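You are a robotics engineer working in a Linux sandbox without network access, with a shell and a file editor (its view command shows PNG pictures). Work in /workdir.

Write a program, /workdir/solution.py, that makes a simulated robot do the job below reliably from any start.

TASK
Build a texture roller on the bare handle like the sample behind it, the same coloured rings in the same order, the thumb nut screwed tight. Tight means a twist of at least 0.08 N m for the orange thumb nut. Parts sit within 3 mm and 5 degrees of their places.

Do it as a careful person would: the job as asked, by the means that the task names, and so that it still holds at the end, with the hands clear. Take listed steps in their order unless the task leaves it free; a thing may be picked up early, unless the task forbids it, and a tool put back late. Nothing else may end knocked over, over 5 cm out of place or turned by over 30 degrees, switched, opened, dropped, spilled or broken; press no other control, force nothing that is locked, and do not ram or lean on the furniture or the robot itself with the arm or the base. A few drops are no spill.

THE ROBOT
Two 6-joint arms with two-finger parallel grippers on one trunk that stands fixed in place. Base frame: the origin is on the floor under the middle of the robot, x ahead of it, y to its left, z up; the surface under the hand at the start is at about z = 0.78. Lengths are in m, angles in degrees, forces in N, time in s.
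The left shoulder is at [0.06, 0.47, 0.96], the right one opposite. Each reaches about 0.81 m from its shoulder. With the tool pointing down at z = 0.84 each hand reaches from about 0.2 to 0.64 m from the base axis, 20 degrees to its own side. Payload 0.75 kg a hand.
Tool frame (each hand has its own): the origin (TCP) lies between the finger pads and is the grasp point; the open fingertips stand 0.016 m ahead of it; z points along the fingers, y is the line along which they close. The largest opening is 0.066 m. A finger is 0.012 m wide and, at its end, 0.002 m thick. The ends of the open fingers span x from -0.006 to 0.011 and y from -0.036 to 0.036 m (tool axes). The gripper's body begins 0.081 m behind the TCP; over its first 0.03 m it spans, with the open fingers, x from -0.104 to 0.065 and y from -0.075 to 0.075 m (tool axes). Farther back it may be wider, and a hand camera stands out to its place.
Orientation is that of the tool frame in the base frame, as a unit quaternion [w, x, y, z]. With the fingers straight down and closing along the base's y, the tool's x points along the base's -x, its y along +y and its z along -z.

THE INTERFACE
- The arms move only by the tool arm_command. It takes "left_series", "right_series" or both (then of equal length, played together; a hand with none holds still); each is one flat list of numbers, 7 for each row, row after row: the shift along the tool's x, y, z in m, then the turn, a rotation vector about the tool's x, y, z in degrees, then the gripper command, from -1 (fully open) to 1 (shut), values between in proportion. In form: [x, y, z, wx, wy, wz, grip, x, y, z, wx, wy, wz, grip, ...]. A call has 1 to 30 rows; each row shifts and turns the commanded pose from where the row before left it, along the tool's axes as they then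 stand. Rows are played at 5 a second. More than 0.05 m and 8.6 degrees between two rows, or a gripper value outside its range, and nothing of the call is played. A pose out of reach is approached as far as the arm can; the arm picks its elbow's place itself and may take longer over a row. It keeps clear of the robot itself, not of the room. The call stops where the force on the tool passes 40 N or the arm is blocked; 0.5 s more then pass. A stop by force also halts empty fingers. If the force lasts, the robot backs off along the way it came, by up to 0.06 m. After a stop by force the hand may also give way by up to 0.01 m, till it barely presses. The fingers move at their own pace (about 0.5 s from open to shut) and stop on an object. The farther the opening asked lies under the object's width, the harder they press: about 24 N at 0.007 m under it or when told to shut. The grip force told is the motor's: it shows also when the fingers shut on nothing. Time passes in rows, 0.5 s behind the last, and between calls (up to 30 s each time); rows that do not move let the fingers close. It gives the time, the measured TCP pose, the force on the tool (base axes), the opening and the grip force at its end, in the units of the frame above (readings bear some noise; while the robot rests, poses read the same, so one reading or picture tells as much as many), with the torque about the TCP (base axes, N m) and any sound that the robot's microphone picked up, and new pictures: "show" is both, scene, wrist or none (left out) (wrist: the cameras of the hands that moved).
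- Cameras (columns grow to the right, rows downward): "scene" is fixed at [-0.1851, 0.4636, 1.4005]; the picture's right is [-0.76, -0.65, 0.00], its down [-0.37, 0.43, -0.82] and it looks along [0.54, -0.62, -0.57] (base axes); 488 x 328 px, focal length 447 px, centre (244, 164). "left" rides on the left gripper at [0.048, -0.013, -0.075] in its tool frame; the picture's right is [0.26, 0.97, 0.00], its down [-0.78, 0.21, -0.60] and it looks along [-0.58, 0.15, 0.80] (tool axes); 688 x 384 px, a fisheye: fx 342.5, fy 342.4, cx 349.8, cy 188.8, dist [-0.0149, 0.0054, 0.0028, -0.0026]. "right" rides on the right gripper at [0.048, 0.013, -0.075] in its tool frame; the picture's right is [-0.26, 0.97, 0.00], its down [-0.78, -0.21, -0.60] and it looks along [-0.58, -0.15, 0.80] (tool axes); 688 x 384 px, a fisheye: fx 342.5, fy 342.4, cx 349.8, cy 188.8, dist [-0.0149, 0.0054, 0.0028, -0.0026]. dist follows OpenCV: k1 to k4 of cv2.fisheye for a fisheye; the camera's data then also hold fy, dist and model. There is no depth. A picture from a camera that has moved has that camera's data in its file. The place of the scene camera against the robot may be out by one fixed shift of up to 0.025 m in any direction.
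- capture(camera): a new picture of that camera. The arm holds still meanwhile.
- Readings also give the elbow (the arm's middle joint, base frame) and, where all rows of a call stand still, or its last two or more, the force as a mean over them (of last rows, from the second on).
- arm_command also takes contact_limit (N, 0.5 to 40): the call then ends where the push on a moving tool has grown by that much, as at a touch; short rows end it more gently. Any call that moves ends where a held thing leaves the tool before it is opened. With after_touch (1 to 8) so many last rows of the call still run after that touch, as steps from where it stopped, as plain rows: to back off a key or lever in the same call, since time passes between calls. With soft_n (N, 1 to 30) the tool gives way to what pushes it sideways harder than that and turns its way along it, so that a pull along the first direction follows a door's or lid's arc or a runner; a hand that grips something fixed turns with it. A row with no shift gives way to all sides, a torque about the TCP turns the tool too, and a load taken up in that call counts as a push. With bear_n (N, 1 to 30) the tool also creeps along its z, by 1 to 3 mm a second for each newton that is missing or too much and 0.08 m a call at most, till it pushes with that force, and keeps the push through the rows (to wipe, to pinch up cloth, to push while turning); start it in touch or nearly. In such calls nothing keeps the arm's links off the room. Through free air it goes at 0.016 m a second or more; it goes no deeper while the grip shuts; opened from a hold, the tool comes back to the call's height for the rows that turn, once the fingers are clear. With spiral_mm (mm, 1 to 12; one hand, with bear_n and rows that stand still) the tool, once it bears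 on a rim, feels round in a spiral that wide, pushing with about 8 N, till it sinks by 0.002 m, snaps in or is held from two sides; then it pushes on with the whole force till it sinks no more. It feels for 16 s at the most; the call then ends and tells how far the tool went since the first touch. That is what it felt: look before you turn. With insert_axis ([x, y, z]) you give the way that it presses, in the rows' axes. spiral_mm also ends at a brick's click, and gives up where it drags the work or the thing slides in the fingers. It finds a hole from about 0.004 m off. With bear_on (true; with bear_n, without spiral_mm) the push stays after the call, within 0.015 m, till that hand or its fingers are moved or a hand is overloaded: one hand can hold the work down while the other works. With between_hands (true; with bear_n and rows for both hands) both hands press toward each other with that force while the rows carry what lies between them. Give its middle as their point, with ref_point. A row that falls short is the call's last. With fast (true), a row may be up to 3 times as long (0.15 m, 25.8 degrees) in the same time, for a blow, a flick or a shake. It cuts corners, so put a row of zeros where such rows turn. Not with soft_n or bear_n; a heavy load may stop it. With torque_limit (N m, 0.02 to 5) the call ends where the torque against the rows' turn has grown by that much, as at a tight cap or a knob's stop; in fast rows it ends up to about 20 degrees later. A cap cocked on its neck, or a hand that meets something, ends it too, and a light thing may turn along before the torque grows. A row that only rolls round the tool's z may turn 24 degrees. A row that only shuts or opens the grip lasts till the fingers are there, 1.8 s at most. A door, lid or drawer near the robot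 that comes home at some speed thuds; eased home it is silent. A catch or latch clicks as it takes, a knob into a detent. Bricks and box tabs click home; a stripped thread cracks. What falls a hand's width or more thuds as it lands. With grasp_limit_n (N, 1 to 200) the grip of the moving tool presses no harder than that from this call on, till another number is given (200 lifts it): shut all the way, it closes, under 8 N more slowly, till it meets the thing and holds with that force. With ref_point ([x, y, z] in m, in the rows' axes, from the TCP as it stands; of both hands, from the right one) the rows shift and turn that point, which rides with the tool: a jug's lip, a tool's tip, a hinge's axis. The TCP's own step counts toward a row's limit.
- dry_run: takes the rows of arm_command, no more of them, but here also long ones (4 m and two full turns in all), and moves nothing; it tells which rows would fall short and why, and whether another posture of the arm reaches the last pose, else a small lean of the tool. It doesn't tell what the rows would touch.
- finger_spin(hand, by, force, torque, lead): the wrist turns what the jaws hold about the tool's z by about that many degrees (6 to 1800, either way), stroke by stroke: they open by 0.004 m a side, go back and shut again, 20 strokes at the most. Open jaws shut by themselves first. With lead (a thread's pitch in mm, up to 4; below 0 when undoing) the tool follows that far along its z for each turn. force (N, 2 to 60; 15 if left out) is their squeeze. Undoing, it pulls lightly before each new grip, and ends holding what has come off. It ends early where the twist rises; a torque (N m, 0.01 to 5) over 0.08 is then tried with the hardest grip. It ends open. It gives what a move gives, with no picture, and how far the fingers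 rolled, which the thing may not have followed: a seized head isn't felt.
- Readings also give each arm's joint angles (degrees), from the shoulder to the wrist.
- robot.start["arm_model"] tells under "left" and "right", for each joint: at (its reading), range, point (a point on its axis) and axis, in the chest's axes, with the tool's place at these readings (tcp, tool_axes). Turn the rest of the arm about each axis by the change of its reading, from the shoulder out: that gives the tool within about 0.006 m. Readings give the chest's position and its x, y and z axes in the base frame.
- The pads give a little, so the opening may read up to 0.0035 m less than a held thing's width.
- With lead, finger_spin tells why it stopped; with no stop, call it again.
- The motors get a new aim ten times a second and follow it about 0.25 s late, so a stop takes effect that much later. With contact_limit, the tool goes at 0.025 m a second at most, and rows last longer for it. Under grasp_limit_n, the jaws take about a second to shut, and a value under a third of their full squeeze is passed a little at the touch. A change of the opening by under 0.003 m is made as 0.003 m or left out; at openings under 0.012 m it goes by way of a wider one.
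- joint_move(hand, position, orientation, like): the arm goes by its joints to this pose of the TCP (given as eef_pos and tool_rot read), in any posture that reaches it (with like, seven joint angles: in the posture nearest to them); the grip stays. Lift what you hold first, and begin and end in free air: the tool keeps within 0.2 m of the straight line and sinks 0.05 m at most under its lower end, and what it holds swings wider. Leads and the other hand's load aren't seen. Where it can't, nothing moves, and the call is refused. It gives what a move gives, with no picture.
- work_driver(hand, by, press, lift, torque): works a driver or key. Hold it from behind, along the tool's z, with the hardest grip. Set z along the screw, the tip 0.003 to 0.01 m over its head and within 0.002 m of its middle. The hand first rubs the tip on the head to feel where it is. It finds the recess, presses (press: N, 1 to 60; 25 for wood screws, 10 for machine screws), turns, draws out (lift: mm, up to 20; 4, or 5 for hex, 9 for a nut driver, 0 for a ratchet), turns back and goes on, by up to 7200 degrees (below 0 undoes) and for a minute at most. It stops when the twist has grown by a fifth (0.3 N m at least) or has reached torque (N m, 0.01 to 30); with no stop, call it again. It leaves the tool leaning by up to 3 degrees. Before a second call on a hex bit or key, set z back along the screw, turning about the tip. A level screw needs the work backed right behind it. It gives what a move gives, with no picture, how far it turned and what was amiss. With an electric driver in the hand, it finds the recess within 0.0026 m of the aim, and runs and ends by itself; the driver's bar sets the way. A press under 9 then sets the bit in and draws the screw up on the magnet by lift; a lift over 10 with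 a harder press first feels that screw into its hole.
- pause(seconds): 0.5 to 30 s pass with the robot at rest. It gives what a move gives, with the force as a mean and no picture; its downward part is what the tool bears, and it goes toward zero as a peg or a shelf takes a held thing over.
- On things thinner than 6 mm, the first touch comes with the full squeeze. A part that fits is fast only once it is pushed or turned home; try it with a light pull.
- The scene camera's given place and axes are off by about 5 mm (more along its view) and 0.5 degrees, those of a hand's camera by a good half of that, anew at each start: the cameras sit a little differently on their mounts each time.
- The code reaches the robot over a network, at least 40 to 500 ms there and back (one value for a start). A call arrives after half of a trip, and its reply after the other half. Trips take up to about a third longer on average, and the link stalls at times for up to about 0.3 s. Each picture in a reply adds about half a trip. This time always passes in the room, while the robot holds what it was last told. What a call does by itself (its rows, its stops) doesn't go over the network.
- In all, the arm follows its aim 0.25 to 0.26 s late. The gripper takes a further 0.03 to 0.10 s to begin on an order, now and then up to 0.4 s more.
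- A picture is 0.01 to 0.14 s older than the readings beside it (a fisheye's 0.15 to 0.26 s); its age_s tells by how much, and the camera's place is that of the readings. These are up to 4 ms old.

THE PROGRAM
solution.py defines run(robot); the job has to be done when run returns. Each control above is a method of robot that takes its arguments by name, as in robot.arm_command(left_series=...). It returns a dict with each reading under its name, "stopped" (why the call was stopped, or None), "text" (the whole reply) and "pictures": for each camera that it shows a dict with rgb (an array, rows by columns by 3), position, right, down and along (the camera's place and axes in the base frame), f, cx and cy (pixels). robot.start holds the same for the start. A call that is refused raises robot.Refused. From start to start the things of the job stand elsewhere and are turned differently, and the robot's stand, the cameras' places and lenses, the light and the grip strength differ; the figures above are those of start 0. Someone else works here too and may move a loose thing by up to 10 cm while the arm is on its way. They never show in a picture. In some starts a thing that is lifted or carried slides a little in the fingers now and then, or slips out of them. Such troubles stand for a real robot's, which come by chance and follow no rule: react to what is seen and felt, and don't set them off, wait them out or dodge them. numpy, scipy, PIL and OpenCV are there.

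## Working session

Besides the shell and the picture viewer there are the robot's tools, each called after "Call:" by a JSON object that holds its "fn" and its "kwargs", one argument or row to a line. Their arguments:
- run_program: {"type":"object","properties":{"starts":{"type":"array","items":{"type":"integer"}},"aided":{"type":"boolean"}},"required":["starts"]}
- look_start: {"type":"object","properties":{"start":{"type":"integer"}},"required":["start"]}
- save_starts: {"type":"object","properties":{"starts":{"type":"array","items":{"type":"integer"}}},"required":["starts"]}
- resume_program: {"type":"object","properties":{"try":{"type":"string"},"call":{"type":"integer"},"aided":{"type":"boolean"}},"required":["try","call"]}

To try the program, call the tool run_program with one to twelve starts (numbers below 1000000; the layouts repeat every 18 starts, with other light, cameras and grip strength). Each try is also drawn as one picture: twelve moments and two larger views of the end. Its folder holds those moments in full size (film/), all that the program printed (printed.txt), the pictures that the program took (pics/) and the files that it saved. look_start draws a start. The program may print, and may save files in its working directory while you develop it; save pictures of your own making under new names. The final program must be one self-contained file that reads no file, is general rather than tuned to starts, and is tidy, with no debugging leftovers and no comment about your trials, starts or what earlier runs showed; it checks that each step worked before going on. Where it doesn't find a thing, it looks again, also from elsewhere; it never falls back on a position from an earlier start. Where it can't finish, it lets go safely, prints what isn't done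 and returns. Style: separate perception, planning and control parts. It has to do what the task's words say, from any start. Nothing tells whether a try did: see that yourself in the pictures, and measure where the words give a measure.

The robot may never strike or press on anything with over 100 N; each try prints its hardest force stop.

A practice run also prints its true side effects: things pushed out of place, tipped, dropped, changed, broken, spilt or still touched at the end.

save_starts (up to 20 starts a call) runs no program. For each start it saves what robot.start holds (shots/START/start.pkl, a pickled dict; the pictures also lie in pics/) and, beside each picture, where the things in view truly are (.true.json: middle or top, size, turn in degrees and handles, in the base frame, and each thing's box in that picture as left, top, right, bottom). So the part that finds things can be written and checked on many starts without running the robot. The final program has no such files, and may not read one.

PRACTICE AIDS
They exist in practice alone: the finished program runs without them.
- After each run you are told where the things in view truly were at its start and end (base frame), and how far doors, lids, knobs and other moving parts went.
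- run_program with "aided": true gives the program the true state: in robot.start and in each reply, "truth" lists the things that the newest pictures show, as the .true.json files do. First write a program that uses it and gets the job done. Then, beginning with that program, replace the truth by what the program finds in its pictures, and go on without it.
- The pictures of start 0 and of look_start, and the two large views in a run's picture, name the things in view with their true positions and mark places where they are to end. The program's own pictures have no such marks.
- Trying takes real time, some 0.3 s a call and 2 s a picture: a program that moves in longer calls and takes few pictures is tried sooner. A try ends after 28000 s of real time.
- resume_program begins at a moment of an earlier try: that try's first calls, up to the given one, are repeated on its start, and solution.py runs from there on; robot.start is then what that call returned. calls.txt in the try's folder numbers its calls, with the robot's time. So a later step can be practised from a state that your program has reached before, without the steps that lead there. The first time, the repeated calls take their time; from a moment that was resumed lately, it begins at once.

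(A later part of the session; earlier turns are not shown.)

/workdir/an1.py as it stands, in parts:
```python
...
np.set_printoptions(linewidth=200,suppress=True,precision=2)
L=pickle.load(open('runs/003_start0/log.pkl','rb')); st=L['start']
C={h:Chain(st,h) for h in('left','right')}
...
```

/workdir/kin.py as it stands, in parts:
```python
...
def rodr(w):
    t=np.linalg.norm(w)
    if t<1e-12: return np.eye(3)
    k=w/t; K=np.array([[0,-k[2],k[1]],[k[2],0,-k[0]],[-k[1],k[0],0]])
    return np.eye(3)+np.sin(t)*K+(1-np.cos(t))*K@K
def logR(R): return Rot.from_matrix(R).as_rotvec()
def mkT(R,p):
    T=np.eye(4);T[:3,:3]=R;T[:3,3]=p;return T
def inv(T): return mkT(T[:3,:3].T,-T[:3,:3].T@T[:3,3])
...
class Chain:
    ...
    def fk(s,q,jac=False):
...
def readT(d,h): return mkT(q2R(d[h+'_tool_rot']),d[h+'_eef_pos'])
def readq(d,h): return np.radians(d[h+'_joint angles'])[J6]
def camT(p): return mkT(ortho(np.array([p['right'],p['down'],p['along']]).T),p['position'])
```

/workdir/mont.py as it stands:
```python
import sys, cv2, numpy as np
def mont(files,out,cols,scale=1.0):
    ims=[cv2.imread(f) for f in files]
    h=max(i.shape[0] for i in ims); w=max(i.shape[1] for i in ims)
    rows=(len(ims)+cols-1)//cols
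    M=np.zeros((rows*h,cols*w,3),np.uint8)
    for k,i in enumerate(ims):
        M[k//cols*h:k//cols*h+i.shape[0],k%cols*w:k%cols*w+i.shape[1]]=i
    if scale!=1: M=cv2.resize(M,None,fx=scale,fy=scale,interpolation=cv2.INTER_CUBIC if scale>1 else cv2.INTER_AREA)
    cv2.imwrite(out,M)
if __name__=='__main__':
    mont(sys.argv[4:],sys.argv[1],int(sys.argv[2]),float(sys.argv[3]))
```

```bash
cd /workdir; cat > an2.py <<'E'
from kin import *
import pickle,cv2
np.set_printoptions(linewidth=200,suppress=True,precision=2)
L=pickle.load(open('runs/003_start0/log.pkl','rb')); st=L['start']
C={h:Chain(st,h) for h in('left','right')}
ims=[]
for i,d in enumerate(L['log']):
    if 'pic' not in d: continue
    h=d['hand']; q=readq(d,h); T=readT(d,h); F=C[h].fk(q)
    if d['tag']=='step' and i%10: continue
    F2=F.copy();F2[:3,3]=T[:3,3]
    X=inv(T)@camT(d['pic']); X2=inv(F2)@camT(d['pic'])
    if i==1 or d['tag']=='fing': X0=X2
    print(i,d['tag'],h[0],X[:3,3]*1000,X2[:3,3]*1000,np.degrees(logR(X[:3,:3]@X0[:3,:3].T)),np.degrees(logR(X2[:3,:3]@X0[:3,:3].T)),d['pic']['age_s'])
    if d['tag']=='view':
        im=d['pic']['rgb'][...,::-1].copy(); cv2.putText(im,str(i),(10,370),0,1,(0,255,0),2); ims.append(cv2.resize(im,None,fx=.55,fy=.55,interpolation=cv2.INTER_AREA))
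while len(ims)%5: ims.append(ims[0]*0)
cv2.imwrite('v/a.png',np.vstack([np.hstack(ims[i:i+5]) for i in range(0,len(ims),5)]))
E
python3 an2.py
```

```text
1 fing l [ 48.13 -13.51 -74.57] [ 47.99 -13.58 -74.65] [ 0.05 -0.1   0.02] [0. 0. 0.] 0.222
2 fing l [ 48.03 -13.46 -74.6 ] [ 48.05 -13.48 -74.58] [0.01 0.03 0.02] [0. 0. 0.] 0.23
3 fing l [ 48.07 -13.41 -74.27] [ 48.09 -13.48 -74.25] [0.05 0.01 0.02] [0. 0. 0.] 0.239
4 fing l [ 48.07 -13.36 -74.3 ] [ 47.95 -13.38 -74.38] [ 0.01 -0.09  0.02] [0. 0. 0.] 0.248
5 fing l [ 48.07 -13.56 -74.4 ] [ 48.25 -13.58 -74.28] [0.01 0.14 0.02] [0. 0. 0.] 0.224
6 fing l [ 48.07 -13.36 -74.39] [ 48.25 -13.38 -74.28] [0.01 0.14 0.02] [0. 0. 0.] 0.233
7 view l [ 47.61 -13.35 -74.56] [ 47.68 -13.46 -74.49] [0.   0.12 0.06] [-0.1   0.07  0.1 ] 0.244
8 view l [ 48.55 -13.26 -74.5 ] [ 48.43 -13.47 -74.54] [0.01 0.06 0.08] [-0.05  0.13 -0.07] 0.231
9 view l [ 48.03 -13.2  -74.65] [ 48.08 -13.22 -74.61] [-0.02  0.08  0.02] [-0.05  0.04  0.03] 0.24
10 view l [ 48.08 -13.21 -74.4 ] [ 47.97 -13.33 -74.45] [-0.07  0.04  0.11] [-0.11  0.1   0.01] 0.217
11 view l [ 48.  -13.7 -74.7] [ 47.95 -13.62 -74.74] [-0.09  0.05  0.02] [-0.05  0.09  0.06] 0.226
12 view l [ 48.33 -13.61 -74.55] [ 48.35 -13.62 -74.53] [-0.    0.04  0.08] [-0.    0.02  0.06] 0.236
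13 view l [ 48.61 -13.55 -74.53] [ 48.64 -13.43 -74.53] [-0.02  0.04 -0.01] [-0.01  0.04  0.11] 0.247
14 view l [ 47.43 -12.8  -74.69] [ 47.41 -12.84 -74.7 ] [-0.    0.15  0.08] [0.01 0.16 0.01] 0.23
15 view l [ 47.46 -12.67 -74.83] [ 47.55 -12.53 -74.81] [-0.1   0.14  0.02] [-0.    0.08  0.02] 0.242
16 view l [ 47.87 -13.18 -74.59] [ 47.78 -13.17 -74.65] [-0.05  0.09  0.05] [-0.01  0.15  0.01] 0.232
17 view l [ 47.97 -13.35 -74.47] [ 47.97 -13.25 -74.49] [-0.06  0.08 -0.03] [-0.    0.09 -0.02] 0.242
18 view l [ 47.73 -13.21 -74.22] [ 47.78 -13.21 -74.19] [-0.02  0.12  0.02] [-0.    0.07 -0.01] 0.22
19 view l [ 47.74 -12.01 -74.28] [ 47.82 -11.88 -74.24] [-0.08  0.1   0.04] [-0.03  0.05  0.11] 0.235
20 view l [ 47.85 -12.82 -74.56] [ 47.76 -12.94 -74.59] [ 0.02  0.02 -0.01] [-0.07  0.09 -0.  ] 0.246
21 view l [ 47.79 -12.77 -74.7 ] [ 47.71 -12.85 -74.73] [-0.    0.06  0.1 ] [-0.04  0.11  0.07] 0.224
22 view l [ 47.75 -13.6  -74.26] [ 47.91 -13.39 -74.19] [-0.02  0.15 -0.09] [0.05 0.05 0.04] 0.236
23 view l [ 48.34 -13.34 -74.55] [ 48.44 -13.12 -74.52] [-0.05  0.08  0.06] [0.08 0.01 0.12] 0.224
24 view l [ 49.01 -13.21 -74.26] [ 48.85 -13.1  -74.38] [-0.07 -0.   -0.01] [ 0.01  0.12 -0.01] 0.235
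25 view l [ 48.09 -13.76 -74.82] [ 48.14 -13.78 -74.78] [ 0.01  0.16 -0.04] [-0.07  0.14  0.05] 0.216
26 view l [ 48.15 -13.22 -74.82] [ 48.2  -13.22 -74.79] [-0.02  0.05  0.06] [0.01 0.01 0.  ] 0.225
27 view l [ 47.98 -13.38 -74.37] [ 47.86 -13.51 -74.43] [-0.    0.04  0.09] [-0.05  0.12 -0.01] 0.236
30 step l [ 47.88 -13.37 -74.65] [ 47.72 -13.36 -74.76] [-0.04  0.04 -0.03] [-0.08  0.19  0.05] 0.232
40 step l [ 47.9  -13.23 -74.56] [ 48.1  -13.02 -74.47] [-0.11  0.17  0.03] [0.   0.03 0.09] 0.217
50 step l [ 47.99 -13.6  -74.54] [ 47.9  -13.54 -74.61] [-0.1   0.03 -0.01] [-0.11  0.11  0.07] 0.245
60 step l [ 47.75 -13.5  -74.68] [ 47.78 -13.47 -74.66] [0.   0.15 0.02] [-0.    0.13  0.07] 0.23
70 step l [ 47.65 -13.27 -74.81] [ 47.74 -13.21 -74.76] [-0.04  0.17  0.01] [-0.04  0.11  0.08] 0.225
80 step l [ 47.52 -13.57 -74.64] [ 47.46 -13.54 -74.69] [-0.1   0.08  0.07] [-0.05  0.11  0.03] 0.243
94 fing r [ 48.09  12.38 -75.12] [ 48.19  12.4  -75.06] [-0.03  0.07  0.02] [0. 0. 0.] 0.171
95 fing r [ 48.16  12.57 -74.72] [ 48.17  12.5  -74.72] [0.04 0.   0.02] [0. 0. 0.] 0.18
96 fing r [ 48.29  12.51 -74.72] [ 48.18  12.5  -74.79] [-0.01 -0.09  0.03] [0. 0. 0.] 0.189
97 fing r [ 48.29  12.51 -74.72] [ 48.18  12.5  -74.79] [-0.01 -0.09  0.03] [0. 0. 0.] 0.164
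98 fing r [ 48.25  12.6  -74.72] [ 48.14  12.59 -74.79] [-0.01 -0.09  0.03] [0. 0. 0.] 0.173
99 fing r [ 48.29  12.51 -74.72] [ 48.29  12.44 -74.72] [0.04 0.   0.02] [0. 0. 0.] 0.193
100 view r [ 48.35  12.95 -75.38] [ 48.4   13.09 -75.33] [ 0.05  0.16 -0.09] [ 0.13  0.11 -0.03] 0.177
101 view r [ 48.5   12.43 -74.88] [ 48.43  12.41 -74.92] [ 0.13  0.05 -0.07] [ 0.1   0.09 -0.04] 0.189
102 view r [ 48.36  12.58 -75.05] [ 48.28  12.49 -75.11] [ 0.14  0.02 -0.09] [ 0.05  0.07 -0.06] 0.166
103 view r [ 47.93  12.51 -75.27] [ 48.03  12.61 -75.19] [-0.05  0.11  0.03] [ 0.06  0.05 -0.03] 0.178
104 view r [ 47.72  12.65 -75.12] [ 47.81  12.59 -75.07] [ 0.09  0.16 -0.03] [ 0.06  0.1  -0.06] 0.189
105 view r [ 47.85  12.89 -75.16] [ 48.02  12.79 -75.08] [0.04 0.17 0.04] [ 0.05  0.07 -0.08] 0.168
106 view r [ 48.35  12.79 -75.12] [ 48.18  12.77 -75.23] [ 0.05 -0.02 -0.02] [ 0.04  0.11 -0.03] 0.184
107 view r [ 48.29  12.63 -75.07] [ 48.3   12.6  -75.07] [ 0.07  0.13 -0.03] [ 0.08  0.13 -0.08] 0.17
108 view r [ 48.01  12.41 -75.19] [ 47.93  12.45 -75.23] [ 0.03 -0.   -0.07] [ 0.05  0.06 -0.06] 0.181
109 view r [ 48.41  12.6  -75.01] [ 48.34  12.61 -75.05] [0.08 0.05 0.03] [0.1  0.11 0.02] 0.195
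110 view r [ 48.22  12.74 -74.95] [ 48.04  12.79 -75.06] [ 0.1  -0.01 -0.04] [0.08 0.11 0.04] 0.172
111 view r [ 48.13  12.81 -74.96] [ 48.05  12.92 -75.  ] [ 0.01  0.1  -0.02] [0.05 0.16 0.05] 0.181
112 view r [ 48.15  12.82 -75.08] [ 48.26  12.8  -75.01] [0.11 0.17 0.01] [0.07 0.09 0.05] 0.178
113 view r [ 47.91  12.69 -74.9 ] [ 48.    12.72 -74.83] [0.1  0.08 0.14] [0.11 0.01 0.16] 0.178
114 view r [ 48.12  12.42 -74.78] [ 48.03  12.61 -74.81] [ 0.04  0.05 -0.11] [0.11 0.1  0.01] 0.195
115 view r [ 47.91  12.63 -75.06] [ 47.97  12.56 -75.03] [ 0.08  0.09 -0.02] [ 0.04  0.04 -0.04] 0.173
116 view r [ 48.07  12.84 -75.03] [ 48.15  12.66 -75.01] [0.08 0.09 0.02] [ 0.02  0.05 -0.11] 0.184
```

View /workdir/v/a.png

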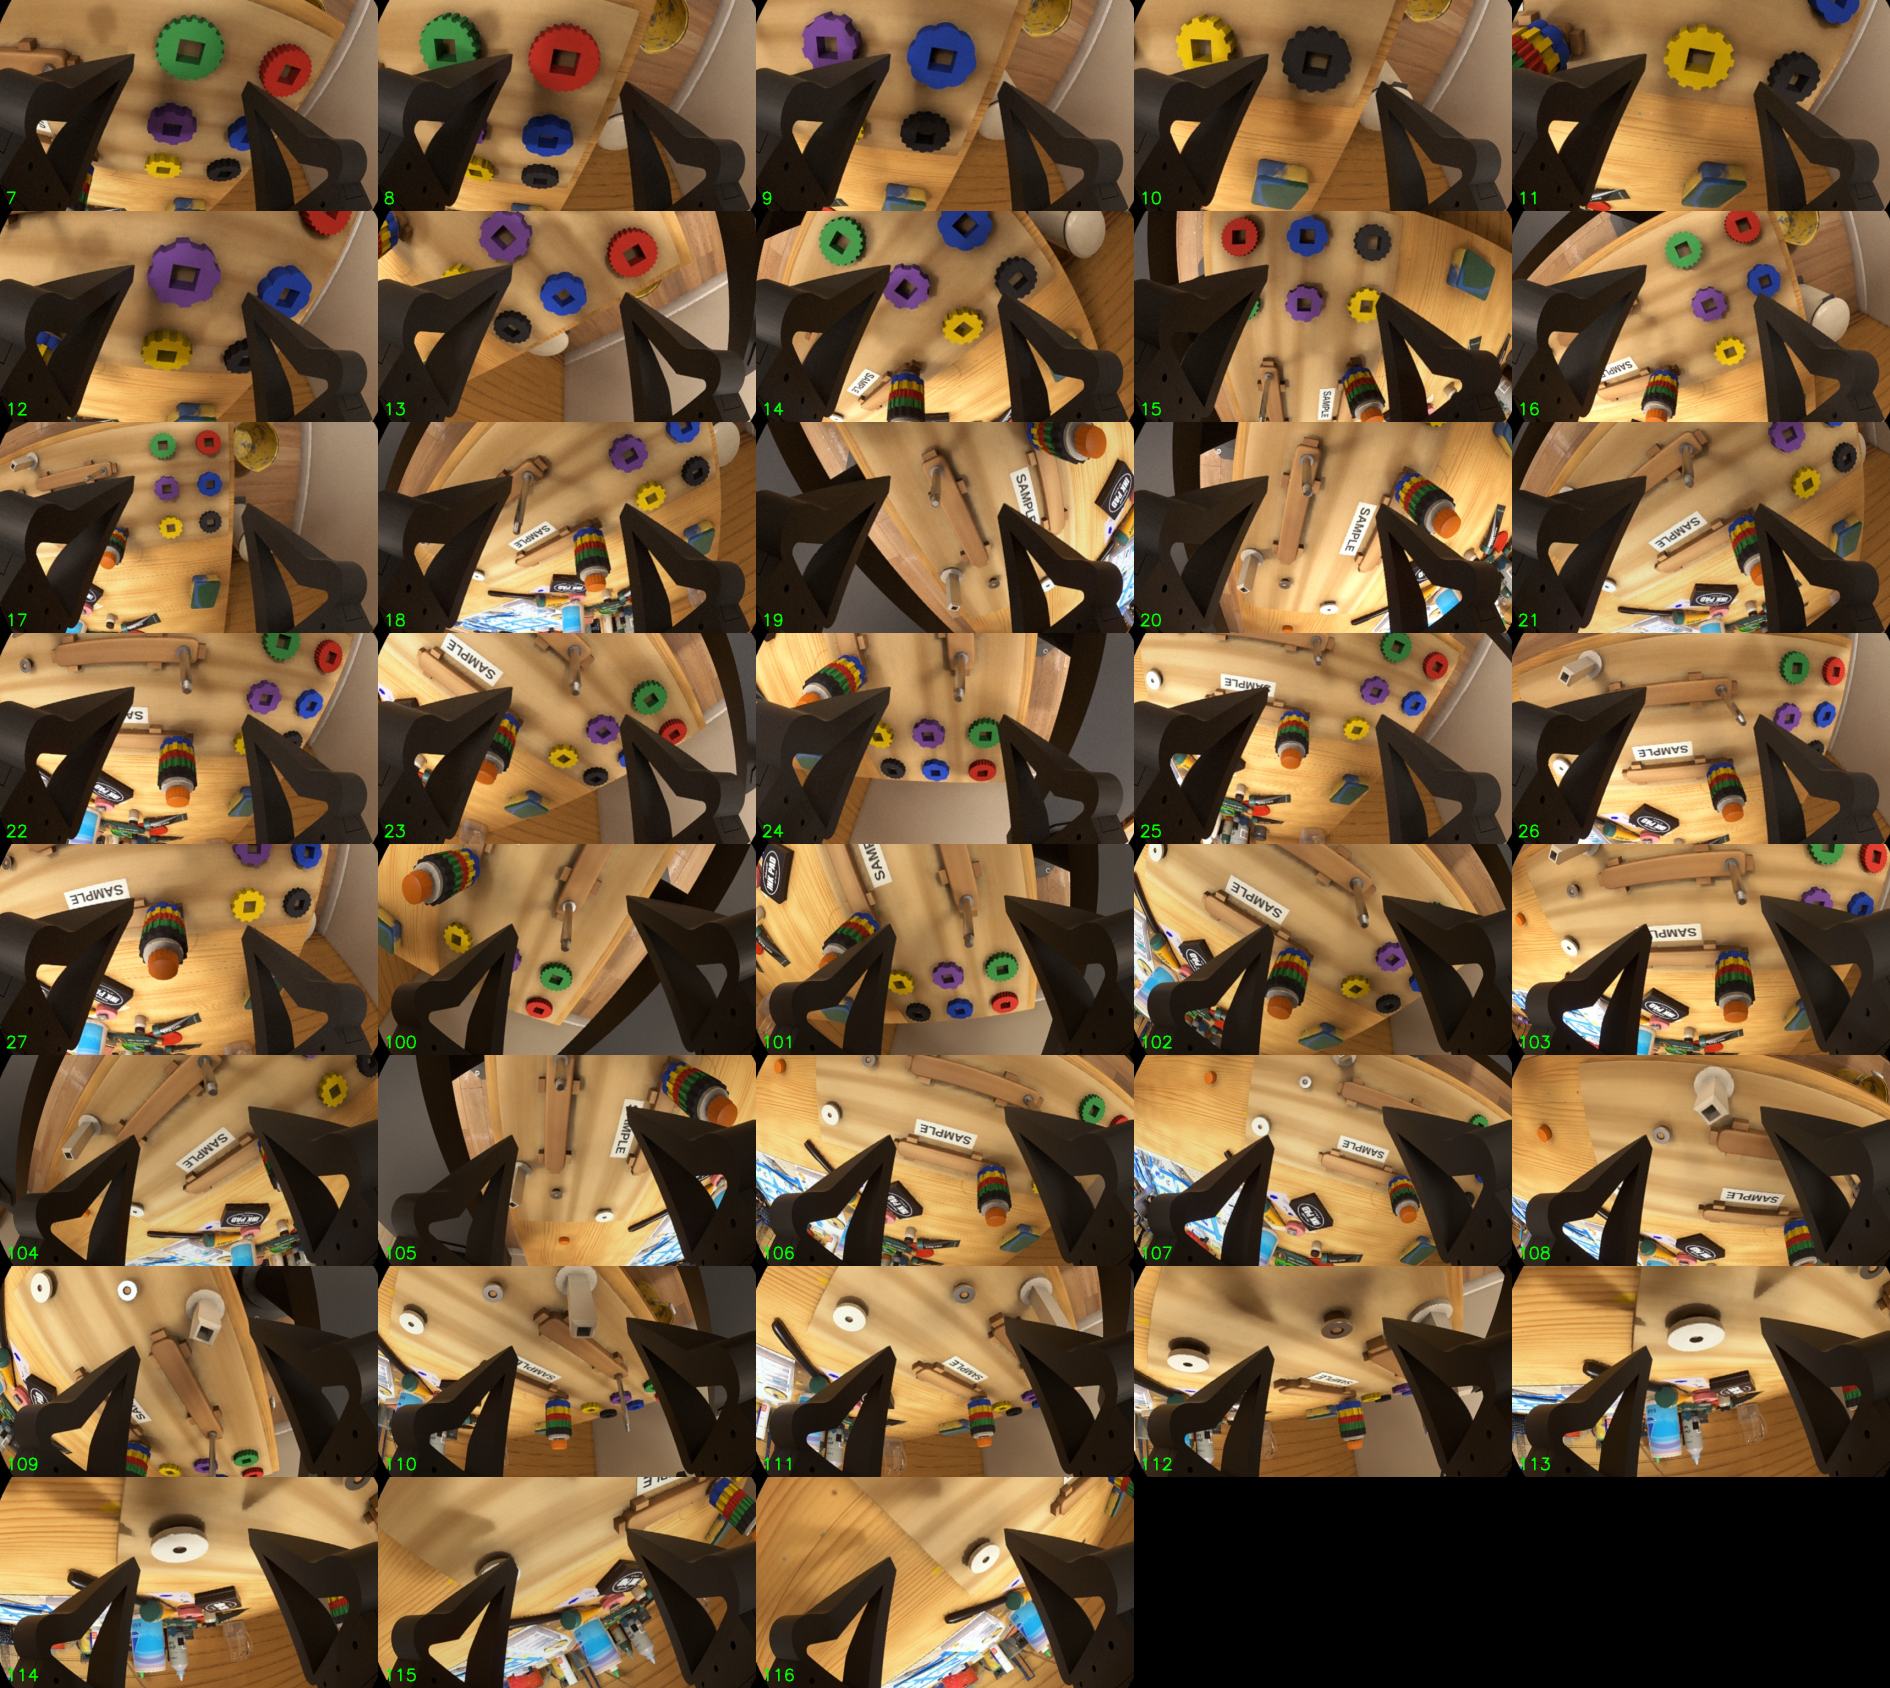

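```bash
cd /workdir; python3 mont.py v/a.png 4 0.7 $(for i in $(seq 0 17); do echo shots/$i/pics/000_left.png; done) ; python3 mont.py v/b.png 4 0.7 $(for i in $(seq 0 17); do echo shots/$i/pics/000_right.png; done); python3 - <<'E'
import pickle,numpy as np
from kin import *
np.set_printoptions(linewidth=200,suppress=True,precision=3)
for s in range(18):
    S=pickle.load(open(f'shots/{s}/start.pkl','rb'))
    for h in('left','right'):
        p=S['pictures'][h]; X=inv(readT(S,h))@camT(p)
        print(s,h[0],p['rgb'].shape,p['f'],p['fy'],p['cx'],p['cy'],p['dist'],X[:3,3]*1000,X[:3,2],X[:3,0],S[h+'_grip_width'])
E
```

```text
0 l (384, 688, 3) 342.5 342.4 349.8 188.8 [-0.015  0.005  0.003 -0.003] [ 48.115 -13.392 -74.639] [-0.577  0.153  0.802] [0.256 0.967 0.   ] 0.0659
0 r (384, 688, 3) 342.5 342.4 349.8 188.8 [-0.015  0.005  0.003 -0.003] [ 48.329  12.943 -75.299] [-0.576 -0.154  0.803] [-0.257  0.967  0.001] 0.0659
1 l (384, 688, 3) 342.5 342.4 349.8 188.8 [-0.015  0.005  0.003 -0.003] [ 47.917 -13.387 -74.783] [-0.577  0.155  0.802] [ 0.258  0.966 -0.001] 0.066
1 r (384, 688, 3) 342.5 342.4 349.8 188.8 [-0.015  0.005  0.003 -0.003] [ 48.051  12.788 -75.032] [-0.578 -0.153  0.802] [-0.256  0.967  0.   ] 0.066
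2 l (384, 688, 3) 342.5 342.4 349.8 188.8 [-0.015  0.005  0.003 -0.003] [ 48.298 -11.8   -74.508] [-0.576  0.151  0.803] [0.256 0.967 0.001] 0.0659
2 r (384, 688, 3) 342.5 342.4 349.8 188.8 [-0.015  0.005  0.003 -0.003] [ 48.253  12.888 -75.231] [-0.577 -0.154  0.802] [-0.257  0.967  0.001] 0.0659
3 l (384, 688, 3) 342.5 342.4 349.8 188.8 [-0.015  0.005  0.003 -0.003] [ 47.317 -13.185 -74.742] [-0.576  0.153  0.803] [0.258 0.966 0.001] 0.066
3 r (384, 688, 3) 342.5 342.4 349.8 188.8 [-0.015  0.005  0.003 -0.003] [ 47.879  12.942 -75.209] [-0.577 -0.151  0.803] [-0.255  0.967 -0.001] 0.066
4 l (384, 688, 3) 342.5 342.4 349.8 188.8 [-0.015  0.005  0.003 -0.003] [ 47.539 -13.647 -74.319] [-0.576  0.152  0.803] [0.255 0.967 0.   ] 0.0661
4 r (384, 688, 3) 342.5 342.4 349.8 188.8 [-0.015  0.005  0.003 -0.003] [ 48.051  12.737 -75.248] [-0.576 -0.154  0.803] [-0.257  0.967  0.001] 0.0661
5 l (384, 688, 3) 342.5 342.4 349.8 188.8 [-0.015  0.005  0.003 -0.003] [ 48.278 -11.958 -74.51 ] [-0.576  0.154  0.803] [0.258 0.966 0.001] 0.066
5 r (384, 688, 3) 342.5 342.4 349.8 188.8 [-0.015  0.005  0.003 -0.003] [ 48.198  12.941 -75.044] [-0.575 -0.152  0.804] [-0.254  0.967  0.001] 0.066
6 l (384, 688, 3) 342.5 342.4 349.8 188.8 [-0.015  0.005  0.003 -0.003] [ 47.568 -12.937 -74.614] [-0.578  0.154  0.801] [ 0.256  0.967 -0.   ] 0.0661
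6 r (384, 688, 3) 342.5 342.4 349.8 188.8 [-0.015  0.005  0.003 -0.003] [ 48.055  12.589 -75.179] [-0.578 -0.153  0.802] [-0.257  0.966 -0.001] 0.0661
7 l (384, 688, 3) 342.5 342.4 349.8 188.8 [-0.015  0.005  0.003 -0.003] [ 49.045 -12.301 -74.362] [-0.576  0.154  0.803] [ 0.257  0.967 -0.001] 0.066
7 r (384, 688, 3) 342.5 342.4 349.8 188.8 [-0.015  0.005  0.003 -0.003] [ 48.629  12.741 -75.348] [-0.575 -0.151  0.804] [-0.255  0.967 -0.001] 0.066
8 l (384, 688, 3) 342.5 342.4 349.8 188.8 [-0.015  0.005  0.003 -0.003] [ 47.496 -12.147 -74.392] [-0.575  0.154  0.803] [ 0.258  0.966 -0.001] 0.066
8 r (384, 688, 3) 342.5 342.4 349.8 188.8 [-0.015  0.005  0.003 -0.003] [ 47.92   12.787 -74.831] [-0.576 -0.151  0.803] [-0.256  0.967 -0.002] 0.066
9 l (384, 688, 3) 342.5 342.4 349.8 188.8 [-0.015  0.005  0.003 -0.003] [ 48.272 -12.046 -74.385] [-0.575  0.155  0.803] [ 0.258  0.966 -0.002] 0.066
9 r (384, 688, 3) 342.5 342.4 349.8 188.8 [-0.015  0.005  0.003 -0.003] [ 48.254  12.936 -75.358] [-0.577 -0.152  0.803] [-0.256  0.967 -0.   ] 0.066
10 l (384, 688, 3) 342.5 342.4 349.8 188.8 [-0.015  0.005  0.003 -0.003] [ 47.611 -13.742 -74.319] [-0.575  0.152  0.804] [0.256 0.967 0.001] 0.0661
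10 r (384, 688, 3) 342.5 342.4 349.8 188.8 [-0.015  0.005  0.003 -0.003] [ 48.03   12.59  -75.426] [-0.575 -0.156  0.803] [-0.257  0.966  0.003] 0.0661
11 l (384, 688, 3) 342.5 342.4 349.8 188.8 [-0.015  0.005  0.003 -0.003] [ 48.774 -11.848 -74.785] [-0.577  0.15   0.803] [0.255 0.967 0.002] 0.0659
11 r (384, 688, 3) 342.5 342.4 349.8 188.8 [-0.015  0.005  0.003 -0.003] [ 48.001  13.136 -75.258] [-0.578 -0.155  0.801] [-0.256  0.967  0.003] 0.0659
12 l (384, 688, 3) 342.5 342.4 349.8 188.8 [-0.015  0.005  0.003 -0.003] [ 47.443 -12.895 -74.537] [-0.576  0.152  0.803] [0.256 0.967 0.   ] 0.0661
12 r (384, 688, 3) 342.5 342.4 349.8 188.8 [-0.015  0.005  0.003 -0.003] [ 47.75   12.885 -75.279] [-0.576 -0.153  0.803] [-0.256  0.967  0.001] 0.0661
13 l (384, 688, 3) 342.5 342.4 349.8 188.8 [-0.015  0.005  0.003 -0.003] [ 47.247 -12.39  -74.677] [-0.576  0.154  0.803] [ 0.257  0.967 -0.001] 0.0661
13 r (384, 688, 3) 342.5 342.4 349.8 188.8 [-0.015  0.005  0.003 -0.003] [ 48.203  12.984 -75.482] [-0.577 -0.152  0.802] [-0.256  0.967 -0.   ] 0.0661
14 l (384, 688, 3) 342.5 342.4 349.8 188.8 [-0.015  0.005  0.003 -0.003] [ 48.388 -12.354 -73.646] [-0.577  0.152  0.803] [0.257 0.967 0.001] 0.0659
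14 r (384, 688, 3) 342.5 342.4 349.8 188.8 [-0.015  0.005  0.003 -0.003] [ 48.273  12.996 -74.877] [-0.576 -0.154  0.803] [-0.256  0.967  0.001] 0.0659
15 l (384, 688, 3) 342.5 342.4 349.8 188.8 [-0.015  0.005  0.003 -0.003] [ 48.145 -13.143 -74.807] [-0.577  0.151  0.803] [0.255 0.967 0.001] 0.0659
15 r (384, 688, 3) 342.5 342.4 349.8 188.8 [-0.015  0.005  0.003 -0.003] [ 48.077  12.78  -75.38 ] [-0.577 -0.154  0.802] [-0.258  0.966  0.   ] 0.0659
16 l (384, 688, 3) 342.5 342.4 349.8 188.8 [-0.015  0.005  0.003 -0.003] [ 48.27  -12.152 -74.241] [-0.579  0.154  0.801] [0.256 0.967 0.   ] 0.066
16 r (384, 688, 3) 342.5 342.4 349.8 188.8 [-0.015  0.005  0.003 -0.003] [ 48.296  13.092 -74.973] [-0.579 -0.154  0.801] [-0.257  0.966 -0.   ] 0.066
17 l (384, 688, 3) 342.5 342.4 349.8 188.8 [-0.015  0.005  0.003 -0.003] [ 48.869 -12.546 -74.342] [-0.576  0.153  0.803] [0.257 0.966 0.001] 0.0661
17 r (384, 688, 3) 342.5 342.4 349.8 188.8 [-0.015  0.005  0.003 -0.003] [ 48.228  12.894 -74.984] [-0.578 -0.154  0.802] [-0.257  0.966  0.001] 0.0661
```

View /workdir/v/a.png

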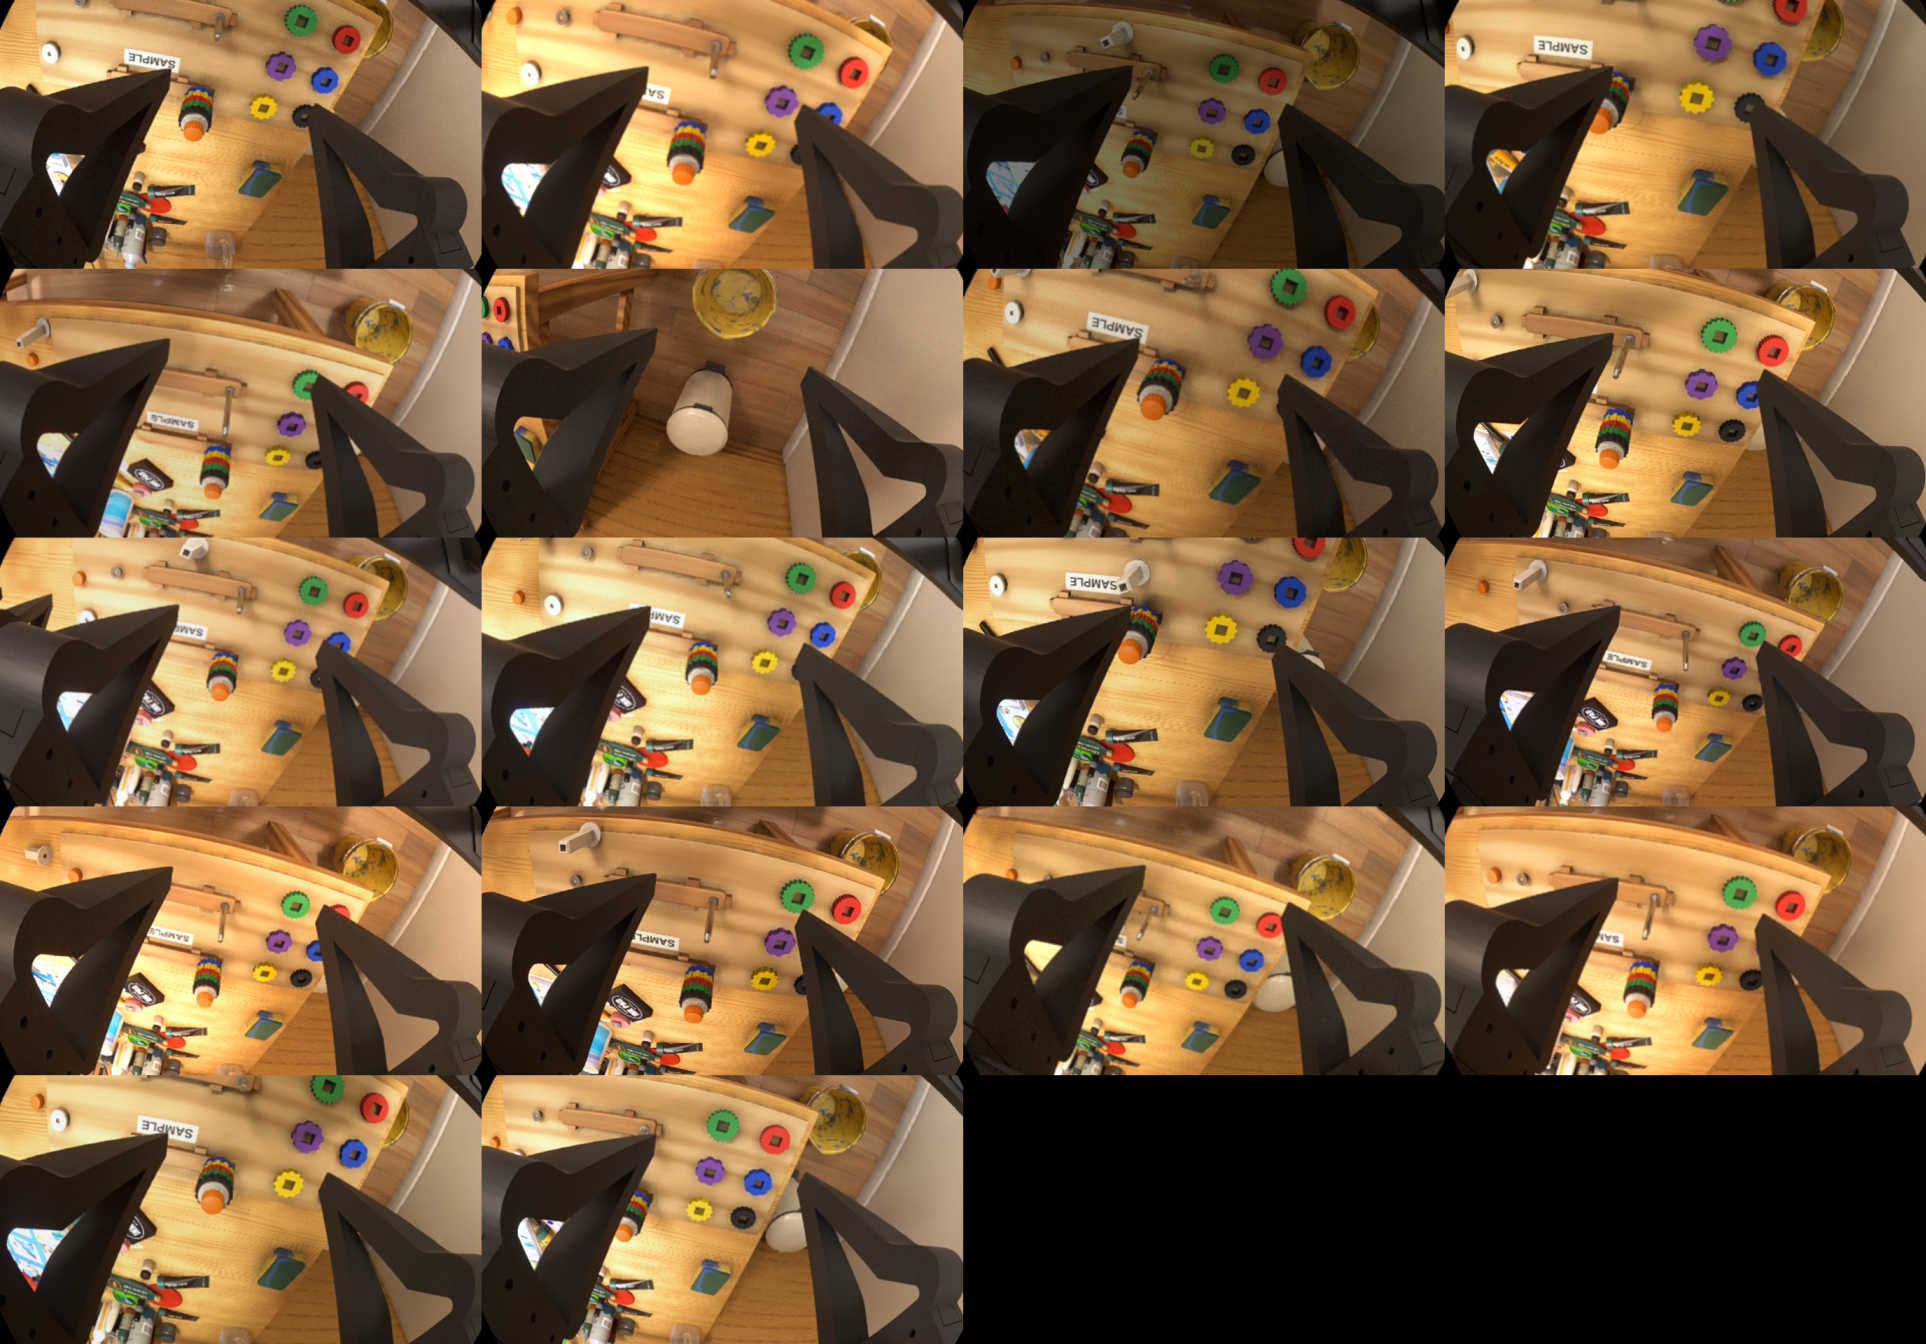

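```bash
cd /workdir; cat > vis0.py <<'E'
import numpy as np, cv2
from kin import *
K=dict(f=342.5,fy=342.4,cx=349.8,cy=188.8,dist=[-0.0149,0.0054,0.0028,-0.0026])
def proj(P):
    P=np.atleast_2d(P); r=np.hypot(P[:,0],P[:,1])+1e-12; t=np.arctan2(r,P[:,2]); k=K['dist'];t2=t*t
    d=t*(1+t2*(k[0]+t2*(k[1]+t2*(k[2]+t2*k[3]))))/r
    return np.c_[K['f']*d*P[:,0]+K['cx'],K['fy']*d*P[:,1]+K['cy']]
def rays(uv):
    uv=np.atleast_2d(uv).astype(float);x=(uv[:,0]-K['cx'])/K['f'];y=(uv[:,1]-K['cy'])/K['fy'];d=np.hypot(x,y)+1e-12;t=d.copy();k=K['dist']
    for i in range(6):
        t2=t*t;t=d/(1+t2*(k[0]+t2*(k[1]+t2*(k[2]+t2*k[3]))))
    return np.c_[np.sin(t)*x/d,np.sin(t)*y/d,np.cos(t)]
def tr(T,P): return P@T[:3,:3].T+T[:3,3]
def onplane(Tc,uv,z):
    d=rays(uv)@Tc[:3,:3].T; return Tc[:3,3]+d*((z-Tc[2,3])/d[:,2])[:,None]
def rectify(rgb,Tc,c,z,half,n=500):
    # top view: picture right = -y, up = +x
    a=np.linspace(-half,half,n); Y,X=np.meshgrid(c[1]-a,c[0]-a)
    uv=proj(tr(inv(Tc),np.c_[X.ravel(),Y.ravel(),np.full(X.size,z)])).astype(np.float32).reshape(n,n,2)
    return cv2.remap(rgb,uv[...,0],uv[...,1],cv2.INTER_CUBIC)
def colour_masks(rgb):
    f=cv2.GaussianBlur(rgb.astype(np.float32),(0,0),1)+1; r,g,b=f[...,0],f[...,1],f[...,2]
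    return dict(red=(r>2.6*g)&(r>2.6*b)&(r>50),green=(g>1.3*r)&(g>1.3*b)&(g>30),blue=(b>1.7*g)&(b>2*r)&(b>45),
       yellow=(g>0.78*r)&(g>3*b)&(r>70),purple=(b>1.4*g)&(r>1.3*g)&(b>35)&(b>0.8*r),black=(r<75)&(g<75)&(b<75)&(r<1.5*b))
def polyline(pts,z,step,closed=True,margin=0.0):
    P=[];D=[];pts=np.array(pts,float)
    for a,b in zip(pts,np.roll(pts,-1,0)) if closed else zip(pts[:-1],pts[1:]):
        L=np.linalg.norm(b-a);n=max(1,int(round((L-2*margin)/step)));t=(margin+(L-2*margin)*(np.arange(n)+.5)/n)/L
        P.append(a+t[:,None]*(b-a));D.append(np.tile((b-a)/L,(n,1)))
    P=np.vstack(P);D=np.vstack(D)
    return np.c_[P,np.full(len(P),z)],np.c_[D,np.zeros(len(P))]
def square(h,hy=None):
    hy=hy or h; return np.array([[h,hy],[-h,hy],[-h,-hy],[h,-hy]])
def search(img,uv,nrm,R):
    s=np.arange(-R-1,R+1.01,0.5); tg=np.c_[-nrm[:,1],nrm[:,0]]
    prof=0
    for o in(-.7,0,.7):
        m=(uv[:,None]+s[None,:,None]*nrm[:,None]+o*tg[:,None]).astype(np.float32)
        prof=prof+cv2.remap(img,m[...,0],m[...,1],cv2.INTER_CUBIC)/3
    g=np.linalg.norm(prof[:,2:]-prof[:,:-2],axis=2); s=s[1:-1]
    pk=(g[:,1:-1]>=g[:,:-2])&(g[:,1:-1]>g[:,2:]); sc=np.sqrt(g[:,1:-1])*pk*np.exp(-0.5*(s[1:-1]/(0.7*R))**2)
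    k=sc.argmax(1)+1;i=np.arange(len(uv));a,b,c=g[i,k-1],g[i,k],g[i,k+1]
    return s[k]+0.25*(a-c)/np.minimum(a-2*b+c,-1e-6),b*(sc.max(1)>0)
def move(T,x): return mkT(rodr(x[3:])@T[:3,:3],T[:3,3]+x[:3])
def fingermask(rgb):
    g=cv2.GaussianBlur(rgb.max(2),(0,0),1.5); m=(g<85).astype(np.uint8)
    return m
E
cat > an3.py <<'E'
from vis0 import *
import pickle
from scipy.optimize import least_squares
np.set_printoptions(linewidth=200,suppress=True,precision=2)
L=pickle.load(open('runs/003_start0/log.pkl','rb'));log=L['log']
B=np.array([0.368,-0.025,0.789])
RP=dict(green=(-.078,.148),red=(-.078,.228),purple=(0,.148),blue=(0,.228),yellow=(.078,.148),black=(.078,.228))
RP={k:B+[*v,.012] for k,v in RP.items()}
FM={}
for h,idx in(('left',range(7,28)),('right',range(100,116))):
    m=np.median([cv2.GaussianBlur(log[i]['pic']['rgb'].max(2),(0,0),1) for i in idx],0)
    m=np.percentile([cv2.GaussianBlur(log[i]['pic']['rgb'].max(2),(0,0),1) for i in idx],70,axis=0)
    FM[h]=cv2.dilate((m<115).astype(np.uint8),np.ones((7,7)))
poses={}; ims=[]
corr={'left':np.eye(3),'right':np.eye(3)}
for i in [17,16,15,14,13,12,11,10,9,8,7,1,18,21,22,23,24,25,26,27]+list(range(29,89))+[100,101,102,103]:
    d=log[i];h=d['hand'];rgb=d['pic']['rgb'];T0=camT(d['pic']);M=colour_masks(rgb)
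    obs=[];pts=[]
    for c,p in RP.items():
        n,lab,stt,cen=cv2.connectedComponentsWithStats((M[c]&(FM[h]==0)).astype(np.uint8))
        pc=tr(inv(T0),p[None]-[0,0,.004]);u=proj(pc)[0];rp=342*.0225/np.linalg.norm(pc)
        best=None
        for k in range(1,n):
            if stt[k,4]<0.9*rp*rp or np.linalg.norm(cen[k]-u)>60: continue
            ys,xs=np.nonzero(lab==k)
            if cv2.dilate(FM[h],np.ones((3,3)))[ys,xs].any() or ys.min()==0: continue
            hull=cv2.convexHull(np.c_[xs,ys]);mm=cv2.moments(hull);best=(mm['m10']/mm['m00'],mm['m01']/mm['m00'])
        if best: obs.append(best);pts.append(p-[0,0,.006])
    if len(obs)<2: print(i,'few');continue
    obs=np.array(obs);pts=np.array(pts)
    r=least_squares(lambda x:np.r_[(proj(tr(inv(move(T0,x)),pts))-obs).ravel(),x[:3]/.008,x[3:]/.05],np.zeros(6))
    T=move(T0,r.x);img=cv2.GaussianBlur(rgb.astype(np.float32),(0,0),.6)
    P,D=polyline(square(.0085),0,.001,margin=.001); P=np.vstack([P+p for p in RP.values()]);D=np.vstack([D]*6)
    for R in(5,4,3,2,2):
        uv=proj(tr(inv(T),P));t=proj(tr(inv(T),P+1e-4*D))-uv;t/=np.linalg.norm(t,axis=1)[:,None];n=np.c_[-t[:,1],t[:,0]]
        ok=(uv[:,0]>5)&(uv[:,0]<682)&(uv[:,1]>4)&(uv[:,1]<378);ok[ok]=FM[h][uv[ok,1].astype(int),uv[ok,0].astype(int)]==0
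        off,g=search(img,uv[ok],n[ok],R);tgt=(uv[ok]*n[ok]).sum(1)+off;w=np.minimum(g/10,1)
        r=least_squares(lambda x:np.r_[w*((proj(tr(inv(move(T,x)),P[ok]))*n[ok]).sum(1)-tgt),(x[:3]+T[:3,3]-T0[:3,3])/.03],np.zeros(6),loss='cauchy',f_scale=.5)
        T=move(T,r.x)
    poses[i]=T
    print(i,len(obs),ok.sum(),(T[:3,3]-T0[:3,3])*1000,np.degrees(logR(T[:3,:3]@T0[:3,:3].T)),np.median(np.abs(r.fun[:-3])).round(2))
pickle.dump((poses,FM),open('poses0.pkl','wb'))
for i,c in((7,'green'),(8,'red'),(9,'blue'),(10,'black'),(11,'yellow'),(12,'purple')):
    if i in poses:
        im=rectify(log[i]['pic']['rgb'],poses[i],RP[c],RP[c][2],.025,501)
        cv2.circle(im,(250,250),225,(255,255,255),1);cv2.rectangle(im,(165,165),(335,335),(255,255,255),1);ims.append(im[...,::-1])
while len(ims)%3: ims.append(ims[0]*0)
cv2.imwrite('v/a.png',np.vstack([np.hstack(ims[i:i+3]) for i in range(0,len(ims),3)]))
E
python3 an3.py
```

```text
17 6 360 [-1.29 -8.19 -1.97] [ 6.41 -4.1   1.74] 0.32
16 3 300 [-1.04 -2.15 -0.55] [ 6.36 -3.8  -0.51] 0.35
15 4 300 [ 3.12 -3.67  8.73] [ 5.11 -4.35 -0.63] 0.37
14 2 298 [ 0.61 -0.66  3.49] [ 5.26 -3.23 -1.58] 0.39
13 3 240 [-2.65 -5.68 -3.99] [ 5.36 -3.09 -1.67] 0.32
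12 few
11 few
10 few
9 few
8 3 295 [-1.45  0.68  2.06] [ 3.71 -1.83 -2.68] 0.24
7 4 323 [-3.34 -0.44 -2.37] [ 4.1  -3.57 -2.27] 0.35
1 4 246 [-2.01 -3.24 -2.91] [ 5.23 -4.04 -0.25] 0.34
18 2 215 [-0.6  -0.39  0.03] [ 4.14 -4.2  -0.88] 0.28
21 2 180 [-2.55 -2.62  1.34] [ 4.37 -4.59  0.49] 0.24
22 3 233 [-3.49 -3.75 -3.61] [ 4.36 -4.76  0.55] 0.33
23 3 298 [-3.9  -5.6  -5.77] [ 4.3  -4.81  0.51] 0.32
24 4 339 [-3.21 -6.9  -4.12] [ 4.2  -5.07  0.49] 0.29
25 4 300 [-4.54 -5.85 -5.55] [ 4.57 -5.06  1.58] 0.32
26 3 244 [-6.08 -5.74 -4.71] [ 4.65 -5.11  2.37] 0.29
27 2 200 [-4.33 -6.04 -3.92] [ 5.42 -4.43  1.3 ] 0.24
29 3 213 [-3.71 -3.7  -4.79] [ 4.68 -4.95  0.5 ] 0.28
30 3 206 [-3.47 -4.31 -4.82] [ 4.8  -4.88  0.57] 0.33
31 3 200 [-3.97 -3.5  -4.44] [ 4.6  -4.93  0.58] 0.25
32 3 190 [-4.07 -4.01 -4.41] [ 4.68 -4.96  0.67] 0.28
33 3 183 [-4.81 -3.04 -1.32] [ 4.13 -4.82  0.7 ] 0.28
34 3 183 [-4.7  -3.31 -2.18] [ 4.27 -4.88  0.74] 0.24
35 3 182 [-3.84 -3.5  -1.56] [ 4.26 -4.67  0.84] 0.28
36 3 190 [-3.92 -3.18 -3.9 ] [ 4.55 -4.87  0.65] 0.28
37 3 200 [-3.67 -3.91 -4.6 ] [ 4.68 -4.91  0.64] 0.25
38 3 205 [-3.35 -4.13 -4.81] [ 4.78 -4.83  0.57] 0.3
39 3 209 [-3.49 -3.65 -4.49] [ 4.64 -4.9   0.58] 0.27
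40 3 229 [-3.68 -3.36 -4.54] [ 4.59 -5.02  0.5 ] 0.24
41 2 234 [-3.65 -3.39 -4.96] [ 4.62 -4.98  0.47] 0.24
42 2 242 [-3.43 -3.32 -4.22] [ 4.52 -4.9   0.51] 0.25
43 2 252 [-3.41 -3.52 -4.59] [ 4.6  -4.95  0.47] 0.26
44 2 250 [-3.31 -3.61 -4.65] [ 4.61 -4.92  0.48] 0.27
45 2 249 [-3.43 -3.66 -4.63] [ 4.56 -4.97  0.46] 0.27
46 2 242 [-3.5  -3.6  -4.82] [ 4.65 -4.93  0.5 ] 0.27
47 3 230 [-3.46 -4.19 -5.03] [ 4.72 -4.96  0.6 ] 0.25
48 3 207 [-3.51 -4.12 -4.73] [ 4.65 -4.94  0.73] 0.25
49 3 205 [-3.6  -4.   -4.78] [ 4.7  -4.96  0.68] 0.26
50 3 208 [-3.34 -3.65 -4.52] [ 4.68 -4.88  0.54] 0.25
51 2 209 [-3.55 -3.75 -4.64] [ 4.69 -4.93  0.44] 0.26
52 2 208 [-3.34 -3.61 -4.02] [ 4.61 -4.93  0.38] 0.28
53 2 207 [-3.2  -3.31 -3.81] [ 4.61 -4.86  0.38] 0.28
54 2 207 [-2.81 -3.77 -4.2 ] [ 4.71 -4.84  0.43] 0.28
55 3 204 [-3.51 -3.41 -3.95] [ 4.58 -4.85  0.4 ] 0.28
56 3 203 [-3.58 -3.91 -4.83] [ 4.75 -4.91  0.52] 0.28
57 3 200 [-3.78 -3.82 -4.26] [ 4.63 -4.91  0.54] 0.26
58 3 200 [-2.81 -3.95 -4.31] [ 4.75 -4.75  0.69] 0.25
59 3 201 [-3.69 -3.94 -4.51] [ 4.61 -4.91  0.68] 0.27
60 3 202 [-3.59 -3.79 -4.27] [ 4.65 -4.87  0.67] 0.27
61 3 202 [-3.55 -3.82 -4.39] [ 4.64 -4.93  0.75] 0.27
62 3 204 [-3.2  -4.55 -4.86] [ 4.74 -4.86  0.88] 0.24
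63 3 204 [-4.03 -3.82 -4.55] [ 4.54 -4.99  0.81] 0.29
64 3 204 [-3.75 -3.73 -4.68] [ 4.57 -4.94  0.83] 0.23
65 3 206 [-3.75 -3.88 -4.12] [ 4.52 -4.89  0.76] 0.24
66 3 210 [-3.94 -3.96 -4.13] [ 4.56 -5.01  0.65] 0.28
67 3 218 [-3.73 -3.7  -4.61] [ 4.64 -5.    0.6 ] 0.26
68 3 221 [-3.23 -4.95 -4.58] [ 4.73 -4.93  0.64] 0.25
69 3 217 [-3.45 -3.94 -4.59] [ 4.67 -4.89  0.59] 0.26
70 3 218 [-3.89 -3.53 -4.63] [ 4.6  -4.98  0.57] 0.25
71 3 217 [-3.61 -4.12 -5.18] [ 4.78 -4.95  0.62] 0.27
72 3 213 [-3.44 -4.35 -5.34] [ 4.81 -4.99  0.67] 0.31
73 3 208 [-3.51 -4.23 -4.85] [ 4.7  -4.99  0.74] 0.27
74 3 208 [-3.4  -4.14 -4.63] [ 4.68 -4.92  0.76] 0.27
75 3 207 [-4.17 -3.44 -4.25] [ 4.55 -5.02  0.65] 0.26
76 3 208 [-3.21 -4.23 -4.65] [ 4.7  -4.88  0.69] 0.3
77 3 208 [-3.54 -3.97 -4.64] [ 4.69 -4.91  0.61] 0.28
78 3 207 [-3.77 -3.24 -4.07] [ 4.5  -4.93  0.57] 0.29
79 3 208 [-3.63 -3.58 -4.45] [ 4.65 -4.94  0.61] 0.26
80 3 210 [-3.69 -3.45 -4.62] [ 4.65 -4.9   0.52] 0.28
81 3 210 [-3.51 -3.89 -4.89] [ 4.7  -4.9   0.52] 0.27
82 3 210 [-3.62 -3.15 -4.33] [ 4.57 -4.92  0.45] 0.28
83 3 210 [-3.76 -3.63 -4.36] [ 4.62 -4.91  0.51] 0.23
84 3 210 [-3.71 -3.42 -4.67] [ 4.64 -4.93  0.47] 0.28
85 3 210 [-3.81 -3.51 -4.68] [ 4.67 -4.95  0.47] 0.25
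86 3 210 [-3.61 -3.66 -4.42] [ 4.62 -4.92  0.48] 0.29
87 3 215 [-3.67 -3.54 -4.55] [ 4.6  -4.92  0.51] 0.26
88 3 217 [-3.26 -3.84 -5.01] [ 4.73 -4.91  0.54] 0.27
100 3 180 [-1.33  2.12  3.83] [-2.78 -3.21 -0.25] 0.31
101 5 360 [-1.48  2.85  2.37] [-2.9  -3.12 -0.11] 0.31
102 few
103 few
```

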